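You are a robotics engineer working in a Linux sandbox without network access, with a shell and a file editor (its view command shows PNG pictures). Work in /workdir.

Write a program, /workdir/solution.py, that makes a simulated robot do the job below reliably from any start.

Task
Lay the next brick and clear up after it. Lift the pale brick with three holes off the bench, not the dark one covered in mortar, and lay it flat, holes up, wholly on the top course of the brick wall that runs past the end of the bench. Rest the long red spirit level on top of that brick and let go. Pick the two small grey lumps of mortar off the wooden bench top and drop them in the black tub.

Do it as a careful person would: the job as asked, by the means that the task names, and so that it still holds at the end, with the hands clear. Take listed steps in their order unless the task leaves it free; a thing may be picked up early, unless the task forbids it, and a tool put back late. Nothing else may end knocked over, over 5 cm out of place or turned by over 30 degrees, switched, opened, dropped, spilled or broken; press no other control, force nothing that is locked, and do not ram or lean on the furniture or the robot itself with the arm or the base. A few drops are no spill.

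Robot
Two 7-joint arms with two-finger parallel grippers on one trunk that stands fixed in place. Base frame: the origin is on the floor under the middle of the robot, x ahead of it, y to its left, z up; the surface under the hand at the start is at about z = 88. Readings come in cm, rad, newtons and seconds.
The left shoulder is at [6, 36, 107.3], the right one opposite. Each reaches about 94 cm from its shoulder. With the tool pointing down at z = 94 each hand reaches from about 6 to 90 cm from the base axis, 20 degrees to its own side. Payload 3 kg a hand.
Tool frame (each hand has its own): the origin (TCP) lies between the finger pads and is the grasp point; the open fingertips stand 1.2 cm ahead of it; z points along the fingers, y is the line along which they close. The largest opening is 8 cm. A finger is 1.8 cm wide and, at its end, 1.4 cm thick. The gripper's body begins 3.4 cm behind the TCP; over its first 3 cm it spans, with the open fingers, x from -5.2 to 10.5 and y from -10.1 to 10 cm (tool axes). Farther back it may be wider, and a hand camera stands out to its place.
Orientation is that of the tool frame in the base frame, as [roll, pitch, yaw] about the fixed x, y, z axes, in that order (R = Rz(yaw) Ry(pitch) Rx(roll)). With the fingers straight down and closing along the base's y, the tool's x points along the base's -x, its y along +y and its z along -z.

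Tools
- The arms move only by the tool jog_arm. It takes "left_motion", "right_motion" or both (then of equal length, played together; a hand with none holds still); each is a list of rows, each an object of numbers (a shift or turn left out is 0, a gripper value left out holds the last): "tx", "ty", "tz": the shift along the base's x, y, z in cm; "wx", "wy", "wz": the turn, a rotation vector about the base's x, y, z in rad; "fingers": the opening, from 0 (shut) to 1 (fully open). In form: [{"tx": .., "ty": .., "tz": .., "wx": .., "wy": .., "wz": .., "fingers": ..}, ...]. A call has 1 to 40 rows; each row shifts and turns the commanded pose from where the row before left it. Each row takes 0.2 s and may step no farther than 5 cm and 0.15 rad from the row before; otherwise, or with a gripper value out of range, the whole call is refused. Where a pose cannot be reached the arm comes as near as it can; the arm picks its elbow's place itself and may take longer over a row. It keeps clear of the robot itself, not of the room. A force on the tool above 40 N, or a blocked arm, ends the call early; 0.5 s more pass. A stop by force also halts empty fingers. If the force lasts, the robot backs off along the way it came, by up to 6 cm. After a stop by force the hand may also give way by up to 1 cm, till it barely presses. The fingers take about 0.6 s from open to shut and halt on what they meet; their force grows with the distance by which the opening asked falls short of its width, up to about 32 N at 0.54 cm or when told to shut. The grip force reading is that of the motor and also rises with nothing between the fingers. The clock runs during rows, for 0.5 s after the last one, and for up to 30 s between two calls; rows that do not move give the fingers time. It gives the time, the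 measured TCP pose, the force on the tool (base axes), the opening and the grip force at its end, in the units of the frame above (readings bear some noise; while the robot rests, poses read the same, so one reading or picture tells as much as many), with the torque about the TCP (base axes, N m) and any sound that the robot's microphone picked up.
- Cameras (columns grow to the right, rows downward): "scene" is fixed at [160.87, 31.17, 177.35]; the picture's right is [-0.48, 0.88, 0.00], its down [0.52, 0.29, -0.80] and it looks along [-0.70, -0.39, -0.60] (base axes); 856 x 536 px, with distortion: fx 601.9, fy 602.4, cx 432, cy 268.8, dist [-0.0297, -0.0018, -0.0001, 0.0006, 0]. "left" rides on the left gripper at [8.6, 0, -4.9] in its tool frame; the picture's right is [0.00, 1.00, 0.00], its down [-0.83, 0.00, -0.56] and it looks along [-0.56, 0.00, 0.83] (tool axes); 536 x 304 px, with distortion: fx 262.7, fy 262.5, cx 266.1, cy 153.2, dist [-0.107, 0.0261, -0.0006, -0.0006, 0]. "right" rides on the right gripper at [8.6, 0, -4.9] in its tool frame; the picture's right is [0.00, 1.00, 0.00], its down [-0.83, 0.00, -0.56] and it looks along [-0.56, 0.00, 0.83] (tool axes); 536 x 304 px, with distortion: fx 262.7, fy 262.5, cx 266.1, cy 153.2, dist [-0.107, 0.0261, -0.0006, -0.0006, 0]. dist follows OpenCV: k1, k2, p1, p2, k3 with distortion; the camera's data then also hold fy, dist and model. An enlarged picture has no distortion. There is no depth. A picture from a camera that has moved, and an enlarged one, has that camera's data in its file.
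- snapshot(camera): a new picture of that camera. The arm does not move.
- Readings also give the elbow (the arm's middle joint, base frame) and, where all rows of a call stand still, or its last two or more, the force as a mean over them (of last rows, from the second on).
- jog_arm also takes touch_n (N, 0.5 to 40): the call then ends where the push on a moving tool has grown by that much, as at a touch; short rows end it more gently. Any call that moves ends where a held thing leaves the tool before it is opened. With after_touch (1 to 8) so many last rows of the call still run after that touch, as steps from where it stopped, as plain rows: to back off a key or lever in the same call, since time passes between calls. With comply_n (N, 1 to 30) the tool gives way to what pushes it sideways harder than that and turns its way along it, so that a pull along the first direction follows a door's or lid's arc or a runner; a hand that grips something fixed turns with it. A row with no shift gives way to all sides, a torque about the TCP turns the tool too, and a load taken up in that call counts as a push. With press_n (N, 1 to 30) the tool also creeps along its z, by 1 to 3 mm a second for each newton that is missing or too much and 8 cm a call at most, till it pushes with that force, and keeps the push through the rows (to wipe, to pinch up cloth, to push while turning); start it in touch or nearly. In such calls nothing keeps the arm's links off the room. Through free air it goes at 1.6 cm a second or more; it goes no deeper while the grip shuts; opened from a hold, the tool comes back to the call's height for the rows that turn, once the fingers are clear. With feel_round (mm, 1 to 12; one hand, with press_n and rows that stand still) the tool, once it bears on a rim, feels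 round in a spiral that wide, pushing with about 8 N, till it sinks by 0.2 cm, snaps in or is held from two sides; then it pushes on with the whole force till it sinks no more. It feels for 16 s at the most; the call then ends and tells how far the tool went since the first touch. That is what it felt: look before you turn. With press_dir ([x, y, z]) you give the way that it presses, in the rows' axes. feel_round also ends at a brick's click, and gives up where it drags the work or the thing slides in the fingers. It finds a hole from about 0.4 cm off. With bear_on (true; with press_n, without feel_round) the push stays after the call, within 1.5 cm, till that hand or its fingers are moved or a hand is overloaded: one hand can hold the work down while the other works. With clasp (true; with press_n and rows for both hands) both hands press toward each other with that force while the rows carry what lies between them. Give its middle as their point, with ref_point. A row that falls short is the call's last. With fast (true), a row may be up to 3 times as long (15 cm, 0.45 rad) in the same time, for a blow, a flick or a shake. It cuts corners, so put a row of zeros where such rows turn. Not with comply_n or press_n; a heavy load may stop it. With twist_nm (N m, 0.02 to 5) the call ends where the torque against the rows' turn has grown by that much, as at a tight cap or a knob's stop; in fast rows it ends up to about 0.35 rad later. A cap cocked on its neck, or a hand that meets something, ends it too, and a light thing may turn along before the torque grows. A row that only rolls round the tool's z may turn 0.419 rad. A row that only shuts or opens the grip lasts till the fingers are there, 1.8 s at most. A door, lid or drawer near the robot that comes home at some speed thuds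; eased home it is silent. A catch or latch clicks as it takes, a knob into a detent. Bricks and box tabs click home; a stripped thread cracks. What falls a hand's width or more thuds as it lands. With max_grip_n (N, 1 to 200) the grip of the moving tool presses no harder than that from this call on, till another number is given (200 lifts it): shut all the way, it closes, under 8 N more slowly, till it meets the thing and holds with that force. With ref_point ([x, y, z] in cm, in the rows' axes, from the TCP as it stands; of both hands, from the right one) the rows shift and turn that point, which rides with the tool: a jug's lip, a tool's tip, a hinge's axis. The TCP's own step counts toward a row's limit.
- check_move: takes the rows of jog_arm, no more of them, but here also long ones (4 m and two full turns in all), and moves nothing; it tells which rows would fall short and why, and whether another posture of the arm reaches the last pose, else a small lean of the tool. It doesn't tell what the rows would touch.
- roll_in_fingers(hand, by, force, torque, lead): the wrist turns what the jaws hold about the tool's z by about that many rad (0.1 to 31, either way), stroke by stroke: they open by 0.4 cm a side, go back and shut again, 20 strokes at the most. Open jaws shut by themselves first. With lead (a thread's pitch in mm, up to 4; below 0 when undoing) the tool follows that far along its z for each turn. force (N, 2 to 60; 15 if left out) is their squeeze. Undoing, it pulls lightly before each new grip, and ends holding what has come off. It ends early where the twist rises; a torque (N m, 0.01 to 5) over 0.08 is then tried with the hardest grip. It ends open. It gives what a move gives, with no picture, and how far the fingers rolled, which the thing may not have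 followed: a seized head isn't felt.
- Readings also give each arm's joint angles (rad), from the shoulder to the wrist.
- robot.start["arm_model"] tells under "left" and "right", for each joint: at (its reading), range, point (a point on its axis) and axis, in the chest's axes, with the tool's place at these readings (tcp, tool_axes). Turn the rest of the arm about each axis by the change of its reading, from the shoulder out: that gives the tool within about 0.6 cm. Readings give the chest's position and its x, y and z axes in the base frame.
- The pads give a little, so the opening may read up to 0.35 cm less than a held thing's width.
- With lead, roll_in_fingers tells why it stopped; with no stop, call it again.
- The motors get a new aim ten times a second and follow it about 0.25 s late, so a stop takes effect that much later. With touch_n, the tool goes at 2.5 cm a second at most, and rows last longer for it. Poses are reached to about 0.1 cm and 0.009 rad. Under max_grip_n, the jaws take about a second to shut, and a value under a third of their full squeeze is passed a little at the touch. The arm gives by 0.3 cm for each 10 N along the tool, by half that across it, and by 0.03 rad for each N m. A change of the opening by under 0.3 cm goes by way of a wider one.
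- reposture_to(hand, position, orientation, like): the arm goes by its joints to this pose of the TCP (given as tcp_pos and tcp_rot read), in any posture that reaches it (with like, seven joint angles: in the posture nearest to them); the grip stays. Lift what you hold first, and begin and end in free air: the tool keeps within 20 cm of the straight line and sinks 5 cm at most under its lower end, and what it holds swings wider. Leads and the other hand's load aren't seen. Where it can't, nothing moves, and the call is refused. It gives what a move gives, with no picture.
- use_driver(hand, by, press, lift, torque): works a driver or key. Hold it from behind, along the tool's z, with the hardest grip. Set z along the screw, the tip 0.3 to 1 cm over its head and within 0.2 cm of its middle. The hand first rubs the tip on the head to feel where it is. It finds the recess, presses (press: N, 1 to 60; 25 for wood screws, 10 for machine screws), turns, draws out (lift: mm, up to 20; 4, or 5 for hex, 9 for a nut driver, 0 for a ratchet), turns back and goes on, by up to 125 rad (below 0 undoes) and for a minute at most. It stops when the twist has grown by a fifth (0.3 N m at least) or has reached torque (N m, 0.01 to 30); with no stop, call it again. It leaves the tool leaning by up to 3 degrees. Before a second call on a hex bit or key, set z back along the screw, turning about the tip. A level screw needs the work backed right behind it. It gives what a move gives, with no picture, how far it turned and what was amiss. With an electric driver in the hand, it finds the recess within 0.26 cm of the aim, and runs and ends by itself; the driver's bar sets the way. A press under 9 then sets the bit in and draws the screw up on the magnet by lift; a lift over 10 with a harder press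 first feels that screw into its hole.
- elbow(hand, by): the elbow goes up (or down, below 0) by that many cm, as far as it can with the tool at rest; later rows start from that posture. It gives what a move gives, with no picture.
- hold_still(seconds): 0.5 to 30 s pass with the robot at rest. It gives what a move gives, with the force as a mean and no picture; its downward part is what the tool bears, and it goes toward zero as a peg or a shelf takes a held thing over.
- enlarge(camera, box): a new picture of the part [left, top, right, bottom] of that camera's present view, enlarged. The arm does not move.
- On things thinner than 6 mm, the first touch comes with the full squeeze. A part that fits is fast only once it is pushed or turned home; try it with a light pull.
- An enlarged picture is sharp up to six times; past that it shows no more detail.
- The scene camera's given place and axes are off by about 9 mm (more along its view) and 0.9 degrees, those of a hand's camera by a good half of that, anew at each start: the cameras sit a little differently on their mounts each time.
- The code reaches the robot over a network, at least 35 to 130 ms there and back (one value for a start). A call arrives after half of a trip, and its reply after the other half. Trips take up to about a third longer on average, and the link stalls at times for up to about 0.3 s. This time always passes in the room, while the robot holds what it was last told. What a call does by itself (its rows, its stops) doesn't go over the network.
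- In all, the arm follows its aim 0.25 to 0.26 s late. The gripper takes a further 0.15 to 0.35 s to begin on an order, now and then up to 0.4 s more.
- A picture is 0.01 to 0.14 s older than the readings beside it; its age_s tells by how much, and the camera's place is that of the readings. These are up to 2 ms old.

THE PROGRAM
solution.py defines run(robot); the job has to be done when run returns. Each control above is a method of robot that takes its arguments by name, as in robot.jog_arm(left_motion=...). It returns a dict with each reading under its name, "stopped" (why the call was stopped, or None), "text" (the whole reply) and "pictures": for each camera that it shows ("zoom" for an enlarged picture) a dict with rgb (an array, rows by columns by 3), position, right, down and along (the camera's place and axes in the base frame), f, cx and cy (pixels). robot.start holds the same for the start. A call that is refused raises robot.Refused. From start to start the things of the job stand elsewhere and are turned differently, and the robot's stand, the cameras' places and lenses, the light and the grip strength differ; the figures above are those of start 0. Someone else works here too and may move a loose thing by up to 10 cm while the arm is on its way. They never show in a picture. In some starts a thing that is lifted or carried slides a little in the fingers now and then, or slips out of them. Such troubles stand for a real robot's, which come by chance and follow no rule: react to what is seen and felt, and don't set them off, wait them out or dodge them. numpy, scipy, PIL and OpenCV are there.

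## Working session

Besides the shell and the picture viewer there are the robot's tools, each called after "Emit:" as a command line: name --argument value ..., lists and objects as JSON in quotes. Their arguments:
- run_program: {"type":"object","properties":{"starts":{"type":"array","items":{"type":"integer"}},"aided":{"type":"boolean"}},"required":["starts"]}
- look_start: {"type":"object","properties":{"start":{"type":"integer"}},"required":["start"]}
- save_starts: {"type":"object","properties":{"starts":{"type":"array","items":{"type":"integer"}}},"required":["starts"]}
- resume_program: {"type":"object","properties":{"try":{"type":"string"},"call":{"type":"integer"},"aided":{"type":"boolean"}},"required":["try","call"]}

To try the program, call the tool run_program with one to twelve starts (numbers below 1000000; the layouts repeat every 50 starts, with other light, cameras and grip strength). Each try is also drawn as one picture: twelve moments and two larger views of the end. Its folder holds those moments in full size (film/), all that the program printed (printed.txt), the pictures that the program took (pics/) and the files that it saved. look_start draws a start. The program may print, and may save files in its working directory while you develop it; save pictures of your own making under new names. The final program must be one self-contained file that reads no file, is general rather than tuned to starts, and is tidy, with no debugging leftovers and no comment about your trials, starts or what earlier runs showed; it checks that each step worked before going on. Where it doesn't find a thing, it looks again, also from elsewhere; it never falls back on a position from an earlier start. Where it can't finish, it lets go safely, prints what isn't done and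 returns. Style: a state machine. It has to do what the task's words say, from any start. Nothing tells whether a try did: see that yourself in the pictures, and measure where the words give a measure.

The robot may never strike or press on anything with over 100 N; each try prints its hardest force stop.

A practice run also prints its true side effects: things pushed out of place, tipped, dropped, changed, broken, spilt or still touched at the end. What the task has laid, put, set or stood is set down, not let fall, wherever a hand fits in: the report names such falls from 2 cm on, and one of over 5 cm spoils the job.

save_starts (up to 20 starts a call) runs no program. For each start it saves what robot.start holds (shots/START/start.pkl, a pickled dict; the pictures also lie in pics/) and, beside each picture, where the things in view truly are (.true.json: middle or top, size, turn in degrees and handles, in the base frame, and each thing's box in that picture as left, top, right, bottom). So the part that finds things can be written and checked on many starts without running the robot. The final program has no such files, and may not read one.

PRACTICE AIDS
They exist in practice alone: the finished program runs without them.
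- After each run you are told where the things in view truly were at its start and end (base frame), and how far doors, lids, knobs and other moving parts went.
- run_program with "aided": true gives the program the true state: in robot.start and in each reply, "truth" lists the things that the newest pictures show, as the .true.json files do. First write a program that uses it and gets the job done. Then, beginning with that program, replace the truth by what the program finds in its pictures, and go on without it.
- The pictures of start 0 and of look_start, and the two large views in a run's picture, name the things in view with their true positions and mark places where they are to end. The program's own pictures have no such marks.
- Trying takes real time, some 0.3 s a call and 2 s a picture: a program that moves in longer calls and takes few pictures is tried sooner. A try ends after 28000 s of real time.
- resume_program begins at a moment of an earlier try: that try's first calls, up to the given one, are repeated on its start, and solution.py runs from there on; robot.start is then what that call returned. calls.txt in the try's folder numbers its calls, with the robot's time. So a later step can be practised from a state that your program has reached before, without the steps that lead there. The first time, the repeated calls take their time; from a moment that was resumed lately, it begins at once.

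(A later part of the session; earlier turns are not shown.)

Emit:
run_program --starts '[5,17,20]' --aided true

```text
start 5: the program ran to its end; ended at 472 s after 282 calls; force stops 0; side effects: none; picture: runs/015_start5/film.png
truly, at the start (base frame, cm): chipped brick middle [57.0, -23.4, 90.8], turned -180.0 degrees; brick wall top course top [85.0, -40.6, 97.4], turned -90.0 degrees; spirit level middle [43.0, -7.7, 90.6], turned -90.0 degrees; dry mortar lump middle [53.4, 26.1, 88.8], turned 111.0 degrees; mortar tub middle [57.3, -5.7, 92.8], turned 69.0 degrees; damp mortar lump middle [32.3, 0.9, 88.6], turned -71.0 degrees; belt stop button middle [60.4, 12.8, 94.3], slid to -0.0 (shut 0.0, open 0.4); belt start button middle [60.4, 19.4, 94.3], slid to -0.0 (shut 0.0, open 0.4); belt speed switch middle [66.7, 12.8, 94.4], turned to -35.0 degrees (shut -35.0, open 35.0); belt direction switch middle [66.7, 19.4, 94.4], turned to -35.0 degrees (shut -35.0, open 35.0); emergency stop middle [74.6, 19.4, 96.1], slid to 0.0 (shut 0.0, open 0.7); feed power switch middle [74.6, 12.8, 94.4], turned to 90.0 degrees (shut 0.0, open 90.0)
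truly, at the end (base frame, cm): chipped brick middle [70.0, -40.7, 100.2], turned 180.0 degrees; brick wall top course top [85.0, -40.6, 97.4], turned -90.0 degrees; spirit level middle [48.3, -7.3, 89.1], turned -75.0 degrees; dry mortar lump middle [53.4, 26.1, 88.8], turned 111.0 degrees; mortar tub middle [60.6, -4.9, 92.8], turned 71.0 degrees; damp mortar lump middle [32.3, 0.9, 88.6], turned -71.0 degrees; belt start button middle [60.4, 19.4, 94.3], slid to -0.0 (shut 0.0, open 0.4)
truly, parts that move: belt stop button slides from 0 (shut) to 4 (open) mm: -0 at the start, -0 to -0 on the way, -0 at the end; belt start button slides from 0 (shut) to 4 (open) mm: -0 at the start, -0 to -0 on the way, -0 at the end; belt speed switch turns from -35 (shut) to 35 (open) degrees: -35 at the start, -35 to -35 on the way, -35 at the end; belt direction switch turns from -35 (shut) to 35 (open) degrees: -35 at the start, -35 to -35 on the way, -35 at the end; emergency stop slides from 0 (shut) to 7 (open) mm: 0 at the start, 0 to 0 on the way, 0 at the end; feed power switch turns from 0 (shut) to 90 (open) degrees: 90 at the start, 90 to 90 on the way, 90 at the end; kitchen scale tare button slides from 0 (shut) to 2 (open) mm: -0 at the start, -0 to -0 on the way, -0 at the end
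GRIP_BRICK: the brick is not where it was;    DROPPING [66.07, -23.18, 104.49]; LAY_BRICK: the load slipped out of the fingers; GRIP_BRICK: the load slipped out of the fingers;    DROPPING [41.51, -7.91, 106.42]; REST_LEVEL: the load slipped out of the fingers; GRIP_LEVEL: there is no room for the hand; GRIP_LEVEL: there is no room for the hand; GRIP_LEVEL: there is no room for the hand; GRIP_LEVEL: there is no room for the hand; GRIP_LEVEL: there is no room for the hand; GRIP_LEVEL: there is no room for the hand; GRIP_LEVEL: there is no room for the hand; GRIP_LEVEL: there is no room for the hand; GRIP_LEVEL: there is no room for the hand; GRIP_LEVEL: there is no room for the hand; GRIP_LEVEL: there is no room for the hand; Not done: rest the level on the brick; Not done: drop the dark lump in the tub; Not done: drop the pale lump in the tub; Not done: see that the level still rests; elbow [-39.54, 'grip_level', [39.39, -7.92, 111.18], [0.55, -0.57, 0.23, 2.65, -0.4, 0.69, -0.54]] cpu 51

start 17: the program ran to its end; ended at 386 s after 246 calls; force stops 0; side effects: none; picture: runs/015_start17/film.png
truly, at the start (base frame, cm): chipped brick middle [64.8, -16.8, 90.8], turned -178.0 degrees; brick wall top course top [85.0, -40.6, 97.4], turned -90.0 degrees; spirit level middle [47.0, 0.9, 90.6], turned 86.0 degrees; dry mortar lump middle [37.8, 10.9, 88.8], turned -8.0 degrees; mortar tub middle [63.1, 0.0, 92.8], turned -90.0 degrees; damp mortar lump middle [30.8, 14.4, 88.6], turned -96.0 degrees; belt start button middle [60.4, 19.4, 94.3], slid to -0.0 (shut 0.0, open 0.4); belt stop button middle [60.4, 12.8, 94.3], slid to -0.0 (shut 0.0, open 0.4); belt direction switch middle [66.7, 19.4, 94.4], turned to -35.0 degrees (shut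 -35.0, open 35.0); belt speed switch middle [66.7, 12.8, 94.4], turned to -35.0 degrees (shut -35.0, open 35.0); emergency stop middle [74.6, 19.4, 96.1], slid to 0.0 (shut 0.0, open 0.7); feed power switch middle [74.6, 12.8, 94.4], turned to 90.0 degrees (shut 0.0, open 90.0); sponge middle [77.1, 1.5, 89.6]
truly, at the end (base frame, cm): chipped brick middle [69.9, -40.7, 100.2], turned 0.0 degrees; brick wall top course top [85.0, -40.6, 97.4], turned -90.0 degrees; spirit level middle [51.0, 0.7, 89.1], turned 90.0 degrees; dry mortar lump middle [37.8, 10.9, 88.8], turned -8.0 degrees; mortar tub middle [63.1, 0.0, 92.8], turned -90.0 degrees; damp mortar lump middle [30.8, 14.4, 88.6], turned -96.0 degrees; belt start button middle [60.4, 19.4, 94.3], slid to -0.0 (shut 0.0, open 0.4)
truly, parts that move: belt start button slides from 0 (shut) to 4 (open) mm: -0 at the start, -0 to -0 on the way, -0 at the end; belt stop button slides from 0 (shut) to 4 (open) mm: -0 at the start, -0 to -0 on the way, -0 at the end; belt direction switch turns from -35 (shut) to 35 (open) degrees: -35 at the start, -35 to -35 on the way, -35 at the end; belt speed switch turns from -35 (shut) to 35 (open) degrees: -35 at the start, -35 to -35 on the way, -35 at the end; emergency stop slides from 0 (shut) to 7 (open) mm: 0 at the start, 0 to 0 on the way, 0 at the end; feed power switch turns from 0 (shut) to 90 (open) degrees: 90 at the start, 90 to 90 on the way, 90 at the end
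   DROPPING [64.81, -16.89, 104.67]; LAY_BRICK: the load slipped out of the fingers; REST_LEVEL: the load slipped out of the fingers; GRIP_LEVEL: there is no room for the hand; GRIP_LEVEL: there is no room for the hand; GRIP_LEVEL: there is no room for the hand; GRIP_LEVEL: there is no room for the hand; GRIP_LEVEL: there is no room for the hand; GRIP_LEVEL: there is no room for the hand; GRIP_LEVEL: there is no room for the hand; GRIP_LEVEL: there is no room for the hand; GRIP_LEVEL: there is no room for the hand; GRIP_LEVEL: there is no room for the hand; GRIP_LEVEL: there is no room for the hand; Not done: rest the level on the brick; Not done: drop the dark lump in the tub; Not done: drop the pale lump in the tub; Not done: see that the level still rests; elbow [-38.01, 'lay_brick', [69.95, -40.65, 101.5], [-0.12, 0.33, 0.05, 1.77, -0.02, 1.04, 1.51]] cpu 47

start 20: the program ran to its end; ended at 411 s after 250 calls; force stops 0; side effects: spirit level was dropped, not set down; picture: runs/015_start20/film.png
truly, at the start (base frame, cm): chipped brick middle [75.8, -24.4, 90.8], turned 6.0 degrees; brick wall top course top [85.0, -40.6, 97.4], turned -90.0 degrees; spirit level middle [38.9, -7.4, 90.6], turned 92.0 degrees; dry mortar lump middle [49.0, 28.2, 88.8], turned -120.0 degrees; mortar tub middle [55.3, 0.0, 92.8], turned -90.0 degrees; damp mortar lump middle [29.5, -6.0, 88.6], turned 97.0 degrees; belt stop button middle [60.4, 12.8, 94.3], slid to -0.0 (shut 0.0, open 0.4); belt start button middle [60.4, 19.4, 94.3], slid to -0.0 (shut 0.0, open 0.4); belt speed switch middle [66.7, 12.8, 94.4], turned to -35.0 degrees (shut -35.0, open 35.0); belt direction switch middle [66.7, 19.4, 94.4], turned to -35.0 degrees (shut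 -35.0, open 35.0); emergency stop middle [74.6, 19.4, 96.1], slid to 0.0 (shut 0.0, open 0.7); feed power switch middle [74.6, 12.8, 94.4], turned to 90.0 degrees (shut 0.0, open 90.0)
truly, at the end (base frame, cm): chipped brick middle [69.9, -40.6, 100.2], turned 0.0 degrees; brick wall top course top [85.0, -40.6, 97.4], turned -90.0 degrees; spirit level middle [41.6, -7.2, 89.1], turned 94.0 degrees; dry mortar lump middle [49.0, 28.2, 88.8], turned -120.0 degrees; mortar tub middle [55.3, 0.0, 92.8], turned -90.0 degrees; damp mortar lump middle [29.5, -6.0, 88.6], turned 97.0 degrees; belt start button middle [60.4, 19.4, 94.3], slid to -0.0 (shut 0.0, open 0.4)
truly, parts that move: belt stop button slides from 0 (shut) to 4 (open) mm: -0 at the start, -0 to -0 on the way, -0 at the end; belt start button slides from 0 (shut) to 4 (open) mm: -0 at the start, -0 to -0 on the way, -0 at the end; belt speed switch turns from -35 (shut) to 35 (open) degrees: -35 at the start, -35 to -35 on the way, -35 at the end; belt direction switch turns from -35 (shut) to 35 (open) degrees: -35 at the start, -35 to -35 on the way, -35 at the end; emergency stop slides from 0 (shut) to 7 (open) mm: 0 at the start, 0 to 0 on the way, 0 at the end; feed power switch turns from 0 (shut) to 90 (open) degrees: 90 at the start, 90 to 90 on the way, 90 at the end; kitchen scale tare button slides from 0 (shut) to 2 (open) mm: -0 at the start, -0 to -0 on the way, -0 at the end
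   DROPPING [75.87, -24.55, 104.64]; LAY_BRICK: the load slipped out of the fingers;    DROPPING [37.98, -7.47, 106.54]; REST_LEVEL: the load slipped out of the fingers; GRIP_LEVEL: there is no room for the hand; GRIP_LEVEL: there is no room for the hand; GRIP_LEVEL: there is no room for the hand; GRIP_LEVEL: there is no room for the hand; GRIP_LEVEL: there is no room for the hand; GRIP_LEVEL: there is no room for the hand; GRIP_LEVEL: there is no room for the hand; GRIP_LEVEL: there is no room for the hand; GRIP_LEVEL: there is no room for the hand; GRIP_LEVEL: there is no room for the hand; GRIP_LEVEL: there is no room for the hand; Not done: rest the level on the brick; Not done: drop the dark lump in the tub; Not done: drop the pale lump in the tub; Not done: see that the level still rests; elbow [-40.08, 'grip_level', [36.52, -7.7, 111.01], [0.56, -0.58, 0.25, 2.6, -0.14, 0.86, -0.74]] cpu 50
```

```bash
cd /workdir; ls; ls dev; ls runs | tail -20; sed -n 1,420p dev/main.py
```

```text
dev
pics
runs
shots
solution.py
start0
aided1.py
cal.py
data.pkl
geo.py
hm.py
hook.py
lg.sh
lib0.py
lib1.py
lumptest.py
m0.png
m1.png
main.py
main_v1.py
mk.py
mk.sh
montage.py
p1.py
p2.py
p3.py
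p4.py
pr.sh
t.py
t1.py
t2.py
t3.py
t4.py
t5.py
t6.py
t7.py
t8.py
table.py
table.txt
views.pkl
011_start10
011_start13
011_start22
011_start23
012_start20
012_start33
012_start9
013_start13
013_start59
013_start61
013_start78
013_start79
013_start80
014_start61
014_start78
014_start79
014_start80
015_start17
015_start20
015_start5
"""Lay the pale brick on the wall, rest the spirit level on it and bin the two lumps of mortar.

Lengths are in cm and angles in rad, in the base frame. Everything is found with the hand cameras,
whose mounts are first calibrated from their own pictures. The job runs as a state machine (Job).
"""
import itertools
from dataclasses import dataclass, replace
from enum import Enum, auto

import cv2
import numpy as np
from scipy import ndimage, optimize
from scipy.spatial.transform import Rotation

# Sizes of the things.
BRICK = np.array([19.4, 9.2, 5.7])
HOLE_RADIUS = 1.6
HOLE_PITCH = 5.29
LEVEL_LENGTH, LEVEL_THICK, LEVEL_TALL = 45.0, 2.2, 5.2
LEVEL_CAP = 1.0
TUB_RIM, TUB_FOOT, TUB_TALL = 8.1, 6.6, 9.5
WALL_RISE = 9.4             # top course over the bench, as a first guess
CLUTTER_TALL = 8.6          # what else stands on the bench is no taller
ROOM_BEHIND_WALL = 12.0     # free room behind the wall's middle line

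ROUGH_BENCH = 88.0
WORK_AREA = (16.0, 104.0, -56.0, 56.0)      # x and y limits of the search
UP = np.array([0.0, 0.0, 1.0])

# The robot.
LEFT_SHOULDER = np.array([6.0, 36.0, 107.3])
FULL_OPENING = 8.0
FINGERTIP = 1.2
CAMERA_PLACE, CAMERA_TILT = np.array([8.6, 0.0, -4.9]), 0.6
TOOL_DOWN = np.diag([-1.0, 1.0, -1.0])
TRAVEL_Z = 111.0            # the empty hand passes over everything at this height
EYE_Z = 122.0
LAY_X = 70.0                # well within reach
LEFT_OF = -8.0              # things farther left than this y are for the left arm

MOST_SETBACKS = 12          # for each step of the job


# ---------------------------------------------------------------- geometry

def wrap(angle, period=2 * np.pi):
    return (angle + period / 2) % period - period / 2


def unit(yaw):
    return np.array([np.cos(yaw), np.sin(yaw), 0.0])


def lattice(x, y, z, step=1.0):
    """Points that fill a box, given as three pairs of limits."""
    axes = [np.linspace(a, b, int(np.ceil(abs(b - a) / step)) + 1) for a, b in (x, y, z)]
    return np.stack(np.meshgrid(*axes), -1).reshape(-1, 3)


def circle(radius, z, count):
    angles = np.linspace(0, 2 * np.pi, count, endpoint=False)
    return np.c_[radius * np.cos(angles), radius * np.sin(angles), np.full(count, z)]


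def finger_points(opening, side):
    """One finger in the tool frame: its pad, and the stem that flares out behind it."""
    inner = side * opening / 2
    return np.vstack([lattice((-0.9, 0.9), (inner, inner + 1.4 * side), (-1.0, 1.2)),
                      lattice((-1.0, 1.0), (inner, inner + 2.6 * side), (-3.4, -2.0))])


HAND_POINTS = np.vstack([lattice((-2.2, 2.2), (-10.1, 10.1), (-5.0, -3.4)),
                         lattice((-3.2, 3.2), (-10.2, 10.2), (-11.0, -5.0), 1.5),
                         lattice((-5.2, -2.0), (-1.8, 1.8), (-8.0, -3.4)),
                         lattice((7.6, 10.6), (-1.3, 1.3), (-7.5, -4.3)),
                         lattice((3.0, 8.0), (-0.6, 0.6), (-12.0, -8.0), 2.0),
                         lattice((-5.0, 5.0), (-5.0, 5.0), (-22.0, -11.0), 2.5)])


@dataclass
class Pose:
    """A tool's position, and its heading, pitch and roll.

    With all three zero the fingers point down and the camera is on the robot's side of them.
    """
    position: np.ndarray
    angles: np.ndarray

    def __post_init__(self):
        self.position, self.angles = np.array(self.position, float), np.array(self.angles, float)

    @property
    def axes(self):
        return Rotation.from_euler("ZYX", self.angles).as_matrix() @ TOOL_DOWN

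    def carry(self, points):
        return self.position + points @ self.axes.T

    def shifted(self, shift):
        return Pose(self.position + shift, self.angles)

    def at_height(self, z):
        return Pose(np.r_[self.position[:2], z], self.angles)


def in_rectangle(xy, centre, yaw, length, width):
    offset = xy - centre[:2]
    return (abs(offset @ unit(yaw)[:2]) < length / 2) & (abs(offset @ unit(yaw + np.pi / 2)[:2]) < width / 2)


def square(centre, reach):
    return centre[0] - reach, centre[0] + reach, centre[1] - reach, centre[1] + reach


class Grid:
    """A horizontal raster: rows run along x, columns along y."""

    def __init__(self, area, step):
        self.origin = np.array([area[0], area[2]])
        self.step = step
        self.xy = np.stack(np.meshgrid(np.arange(area[0], area[1], step),
                                       np.arange(area[2], area[3], step), indexing="ij"), -1)
        self.shape = self.xy.shape[:2]

    def at(self, z):
        return np.dstack([self.xy, np.full(self.shape, z)])

    def place(self, cells):
        return self.origin + self.step * np.asarray(cells)

    def read(self, image, xy, outside=0.0):
        cells = np.moveaxis((np.asarray(xy)[..., :2] - self.origin) / self.step, -1, 0)
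        return ndimage.map_coordinates(image, cells, order=1, cval=outside)


def blur(image, sigma):
    return cv2.GaussianBlur(np.asarray(image, np.float32), (0, 0), sigma)


def ramp(value, low, high):
    return np.clip((value - low) / (high - low), 0.0, 1.0).astype(np.float32)


def peaks(score, spacing, floor):
    """Cells of the local maxima above floor, the best first."""
    cells = np.argwhere((score == ndimage.maximum_filter(score, spacing)) & (score > floor))
    return cells[np.argsort(-score[tuple(cells.T)])]


# ---------------------------------------------------------------- pictures

class View:
    """A hand camera's picture, with the fingers masked out."""

    def __init__(self, picture, fingers, mount):
        self.rgb = np.asarray(picture["rgb"], np.float32)
        self.grey = self.rgb.mean(-1)
        self.colour = self.tint = np.log(blur(self.rgb, 0.8) + 6.0)
        self.told_position = np.array(picture["position"], float)
        self.told_axes = np.column_stack([picture["right"], picture["down"], picture["along"]])
        self.focal = np.array([picture["f"], picture.get("fy", picture["f"])])
        self.centre = np.array([picture["cx"], picture["cy"]])
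        self.dist = np.array(picture.get("dist", np.zeros(5)), float)
        self.fingers = fingers
        self.remount(mount)
        self.mask_fingers()

    def remount(self, mount):
        """Apply the mount's error: a shift and a rotation vector in the camera's axes."""
        self.position = self.told_position + self.told_axes @ mount[:3]
        self.axes = self.told_axes @ Rotation.from_rotvec(mount[3:]).as_matrix()

    def mask_fingers(self):
        hidden = np.zeros(self.rgb.shape[:2], np.uint8)
        for finger in self.fingers:
            cv2.fillConvexPoly(hidden, cv2.convexHull(self.project(finger).astype(np.int32)), 1)
        self.clear = 1.0 - cv2.dilate(hidden, np.ones((13, 13))).astype(np.float32)

    def project(self, points):
        local = (np.asarray(points) - self.position) @ self.axes
        depth = np.maximum(local[..., 2], 1e-2)
        x, y = (local[..., 0] / depth).clip(-3, 3), (local[..., 1] / depth).clip(-3, 3)
        k1, k2, p1, p2, _ = self.dist
        r2 = np.minimum(x * x + y * y, 2.0)
        radial = 1 + k1 * r2 + k2 * r2 * r2
        bent = np.stack([x * radial + 2 * p1 * x * y + p2 * (r2 + 2 * x * x),
                         y * radial + 2 * p2 * x * y + p1 * (r2 + 2 * y * y)], -1)
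        return (bent * self.focal + self.centre).astype(np.float32)

    def read(self, image, pixels):
        """The image's values at these pixels, and which of them are in sight."""
        shape = pixels.shape[:-1]
        pixels = pixels.reshape(-1, shape[-1], 2)
        values = cv2.remap(image, pixels, None, cv2.INTER_LINEAR, borderMode=cv2.BORDER_REPLICATE)
        seen = cv2.remap(self.clear, pixels, None, cv2.INTER_LINEAR) > 0.99
        return values.reshape(shape + image.shape[2:]), seen.reshape(shape)

    def sample(self, image, points, slant=1.9):
        """The image's values at these points; those seen at too flat an angle count as unseen."""
        values, seen = self.read(image, self.project(points))
        offset = self.position - points
        return values, seen & (np.linalg.norm(offset, axis=-1) < slant * offset[..., 2])

    def refer_to(self, wood):
        """Keep the log colour against the wood's, which is free of the camera's gain and cast."""
        self.tint = self.colour - wood


def vote(views, masks, points):
    """The masks' mean at these points, held down where few views see them."""
    values, seen = np.array([view.sample(mask, points) for view, mask in zip(views, masks)]).swapaxes(0, 1)
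    return (values * seen).sum(0) / (seen.sum(0) + 0.5)


def bench_features(view):
    """Upright SIFT features of the picture as seen from above: their rays and descriptors."""
    grid = Grid(WORK_AREA, 0.12)
    plan, seen = view.sample(view.grey, grid.at(ROUGH_BENCH), slant=1.6)
    plan = np.clip(plan * 125 / max(np.median(plan[seen]), 20), 0, 255).astype(np.uint8)
    sift = cv2.SIFT_create(1200, contrastThreshold=0.012, enable_precise_upscale=True)
    found = sift.detect(plan, cv2.erode(seen.astype(np.uint8), np.ones((13, 13))))
    upright = {k.pt: cv2.KeyPoint(*k.pt, k.size, 0) for k in found if k.size < 14}
    found, descriptors = sift.compute(plan, list(upright.values()))
    places = grid.place(np.reshape([k.pt[::-1] for k in found], (-1, 2)))
    rays = (np.c_[places, np.full(len(places), ROUGH_BENCH)] - view.position) @ view.axes
    return rays / np.linalg.norm(rays, axis=1, keepdims=True), descriptors


def calibrate(views):
    """Find the mount error that makes matched rays meet. Gives it with the bench's height, or None."""
    features = [bench_features(view) for view in views]
    pairs, rays = [], []
    for i, j in itertools.combinations(range(len(views)), 2):
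        if min(len(features[i][0]), len(features[j][0])) < 10:
            continue
        for best, second in cv2.BFMatcher().knnMatch(features[i][1], features[j][1], k=2):
            if best.distance < 0.75 * second.distance:
                pairs.append((i, j))
                rays.append((features[i][0][best.queryIdx], features[j][0][best.trainIdx]))
    if len(pairs) < 150:
        return None
    pairs, rays = np.array(pairs), np.array(rays)

    def meet(mount):
        for view in views:
            view.remount(mount)
        starts = np.array([view.position for view in views])[pairs]
        ways = np.einsum("nkij,nkj->nki", np.array([view.axes for view in views])[pairs], rays)
        base, normal = starts[:, 1] - starts[:, 0], np.cross(ways[:, 0], ways[:, 1])
        sine = np.linalg.norm(normal, axis=1) + 1e-9
        reach = np.sum(np.cross(base, ways[:, 1]) * normal, 1) / sine ** 2
        return np.sum(base * normal, 1) / sine, starts[:, 0, 2] + reach * ways[:, 0, 2]

    mount, usual = np.zeros(6), np.array([0.5, 0.5, 0.5, 0.01, 0.01, 0.01])
    for gate, noise in ((2.5, 0.3), (0.4, 0.05), (0.15, 0.03)):
        gaps, heights = meet(mount)
        good = (abs(gaps) < gate) & (abs(heights - ROUGH_BENCH - 4) < 8)
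        mount = optimize.least_squares(lambda m: np.r_[meet(m)[0][good], 0.03 * m / usual], mount,
                                       loss="cauchy", f_scale=noise, x_scale=usual).x
    heights = meet(mount)[1][good]
    low = heights[abs(heights - ROUGH_BENCH) < 2.5]
    if len(low) < 60:
        return None
    for view in views:
        view.mask_fingers()
    return mount, float(np.median(low[abs(low - np.median(low)) < 0.3]))


def wood_colour(views, bench):
    """The log colour of the bare bench top as this camera shows it."""
    points = Grid(WORK_AREA, 1.0).at(bench)
    colours = np.vstack([values[seen] for values, seen in
                         (view.sample(view.colour, points, slant=1.3) for view in views)])
    red, warm = colours[:, 0] - colours[:, 1], colours[:, 1] - colours[:, 2]
    return np.median(colours[(warm > 0.17) & (red > 0) & (red < warm)], axis=0)


def is_bare(tint):
    """Whether these colours are those of the bench top, dusty or not."""
    red, green, blue = np.moveaxis(tint, -1, 0)
    greyest = np.interp(green, (-0.65, -0.25), (-0.12, -0.27))
    return (red - blue > greyest) & (red - blue < 0.12) & (abs(red - green + 0.02) < 0.11) & (green > -0.75)


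def bench_edge(views, bench):
    """The x at which the bench top begins."""
    grid = Grid((10.0, 60.0, -25.0, 35.0), 0.5)
    wood = [np.float32(is_bare(view.tint) & (view.tint[..., 0] - view.tint[..., 2] > -0.1)) for view in views]
    return grid.xy[np.argmax(vote(views, wood, grid.at(bench)).mean(1) > 0.15), 0, 0]


# ---------------------------------------------------------------- bricks

@dataclass
class Brick:
    place: np.ndarray   # middle of the top face
    yaw: float
    score: float

    def covers(self, xy):
        return in_rectangle(xy, self.place, self.yaw, BRICK[0] + 3.0, BRICK[1] + 3.0)


@dataclass
class Wall:
    place: np.ndarray   # a point on the middle line of the top course
    yaw: float
    reach: float        # x of the farthest hole seen

    def across(self, points):
        """Distance from the middle line toward the bench."""
        return (np.asarray(points)[..., :2] - self.place[:2]) @ unit(self.yaw + np.pi / 2)[:2]

    def at_x(self, x):
        return self.place + unit(self.yaw) * (x - self.place[0]) / np.cos(self.yaw)


def find_holes(view, z, area, floor):
    """Round holes in the plane at height z, as rows of x, y and a score up to 1."""
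    grid = Grid(area, 0.15)
    plan, seen = view.sample(view.grey, grid.at(z))
    slope = np.array(np.gradient(np.log(blur(plan, 1.0) + 6.0)))
    slope *= seen / np.sqrt((slope ** 2).sum(0) + 0.015 ** 2)
    offsets = np.mgrid[-14:15, -14:15] * grid.step
    radius = np.hypot(*offsets) + 1e-9
    ring = np.exp(-0.5 * ((radius - HOLE_RADIUS) / 0.1) ** 2)
    score = sum(cv2.filter2D(s, -1, o / radius * ring / ring.sum()) for s, o in zip(slope, offsets))
    holes = [(*fit_hole(view, grid.place(cell), z), score[tuple(cell)])
             for cell in peaks(score, 15, floor)[:20]]
    return np.reshape(holes, (-1, 3))


def fit_hole(view, centre, z):
    """Refine a hole's middle from the edge that is met along spokes."""
    spokes = circle(1.0, 0.0, 60)
    radii = HOLE_RADIUS + np.arange(-0.6, 0.6, 0.02)
    design = np.c_[spokes[:, :2], np.ones(len(spokes))]
    for spread in (0.35, 0.25):
        values, seen = view.sample(view.grey, np.r_[centre, z] + spokes[:, None] * radii[:, None])
        rise = ndimage.gaussian_filter1d(values, 4, axis=1, order=1, mode="nearest")
        best = np.argmax(rise * np.exp(-0.5 * ((radii - HOLE_RADIUS) / spread) ** 2), axis=1)
        edge, strength = radii[best], rise[np.arange(len(best)), best].clip(0)
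        trust = seen.all(1) * np.minimum(strength / (np.median(strength) + 1e-6), 1.0)
        weight = trust
        for _ in range(5):
            fit = np.linalg.lstsq(design * weight[:, None], edge * weight, rcond=None)[0]
            weight = trust / np.sqrt(1 + ((design @ fit - edge) / 0.04) ** 2)
        centre = centre + fit[:2].clip(-0.4, 0.4)
    return centre


def face_tint(view, hole):
    """Log colour of the face round a hole, against the wood's."""
    return np.median(view.sample(view.tint, hole + circle(2.5, 0.0, 16))[0], axis=0)


def is_orange(tint):
    return tint[0] - tint[2] > -0.1


def pale_bricks(view, z, area):
    """Pale bricks whose top is near height z; the pitch of the three holes gives the true height."""
    holes = find_holes(view, z, area, 0.6)
    bricks = []
    for first, last in itertools.combinations(holes, 2):
        span = last[:2] - first[:2]
        scale = 2 * HOLE_PITCH / max(np.linalg.norm(span), 1e-6)
        off_line = np.linalg.norm(holes[:, :2] - (first[:2] + last[:2]) / 2, axis=1)
        if abs(scale - 1) > 0.04 or off_line.min() > 0.2:
            continue
        row = np.array([first, holes[off_line.argmin()], last])
        top = view.position + scale * (np.r_[row[:, :2].mean(0), z] - view.position)
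        tint = face_tint(view, top)
        if row[:, 2].mean() > 0.8 and not is_orange(tint) and tint.mean() > -0.3:
            bricks.append(Brick(top, wrap(np.arctan2(span[1], span[0]), np.pi), row[:, 2].mean()))
    return bricks


def find_brick(views, z, area=WORK_AREA):
    """The pale brick that most views agree on, or None."""
    found = [brick for view in views for brick in pale_bricks(view, z, area)]
    groups = [[b for b in found if np.linalg.norm(b.place - a.place) < 1.0] for a in found]
    if not groups:
        return None
    group = max(groups, key=lambda g: sum(b.score - 0.7 for b in g))
    yaw = group[0].yaw + np.median([wrap(b.yaw - group[0].yaw, np.pi) for b in group])
    return Brick(np.median([b.place for b in group], axis=0), yaw, max(b.score for b in group))


def find_wall(views, z):
    """The line through the holes of the orange top course, or None."""
    sights = [(view.position, np.r_[hole[:2], z]) for view in views
              for hole in find_holes(view, z, WORK_AREA, 0.85)
              if is_orange(face_tint(view, np.r_[hole[:2], z]))]
    if len(sights) < 6:
        return None
    eyes, holes = np.array(sights).transpose(1, 0, 2)
    drift = ((holes - eyes) / (holes - eyes)[:, 2:])[:, :2]      # shift per cm of height
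    rises = []
    for i, j in itertools.combinations(range(len(holes)), 2):
        gap, closing = (holes[j] - holes[i])[:2], drift[i] - drift[j]
        if np.linalg.norm(gap) < 2.0 and np.linalg.norm(closing) > 0.25:
            rises.append(gap @ closing / (closing @ closing))
    if len(rises) < 2:
        return None
    rise = np.median(rises)
    places = holes[:, :2] + rise * drift
    inliers = np.zeros(len(places), bool)
    for a, b in itertools.combinations(places, 2):
        if np.linalg.norm(b - a) > 15:
            near = abs((places - a) @ np.array([a[1] - b[1], b[0] - a[0]])) < 0.4 * np.linalg.norm(b - a)
            inliers = near if near.sum() > inliers.sum() else inliers
    if inliers.sum() < 6:
        return None
    middle = places[inliers].mean(0)
    way = np.linalg.svd(places[inliers] - middle)[2][0]
    yaw = wrap(np.arctan2(way[1], way[0]), np.pi)
    return Wall(np.r_[middle, z + rise], yaw, places[inliers, 0].max())
```

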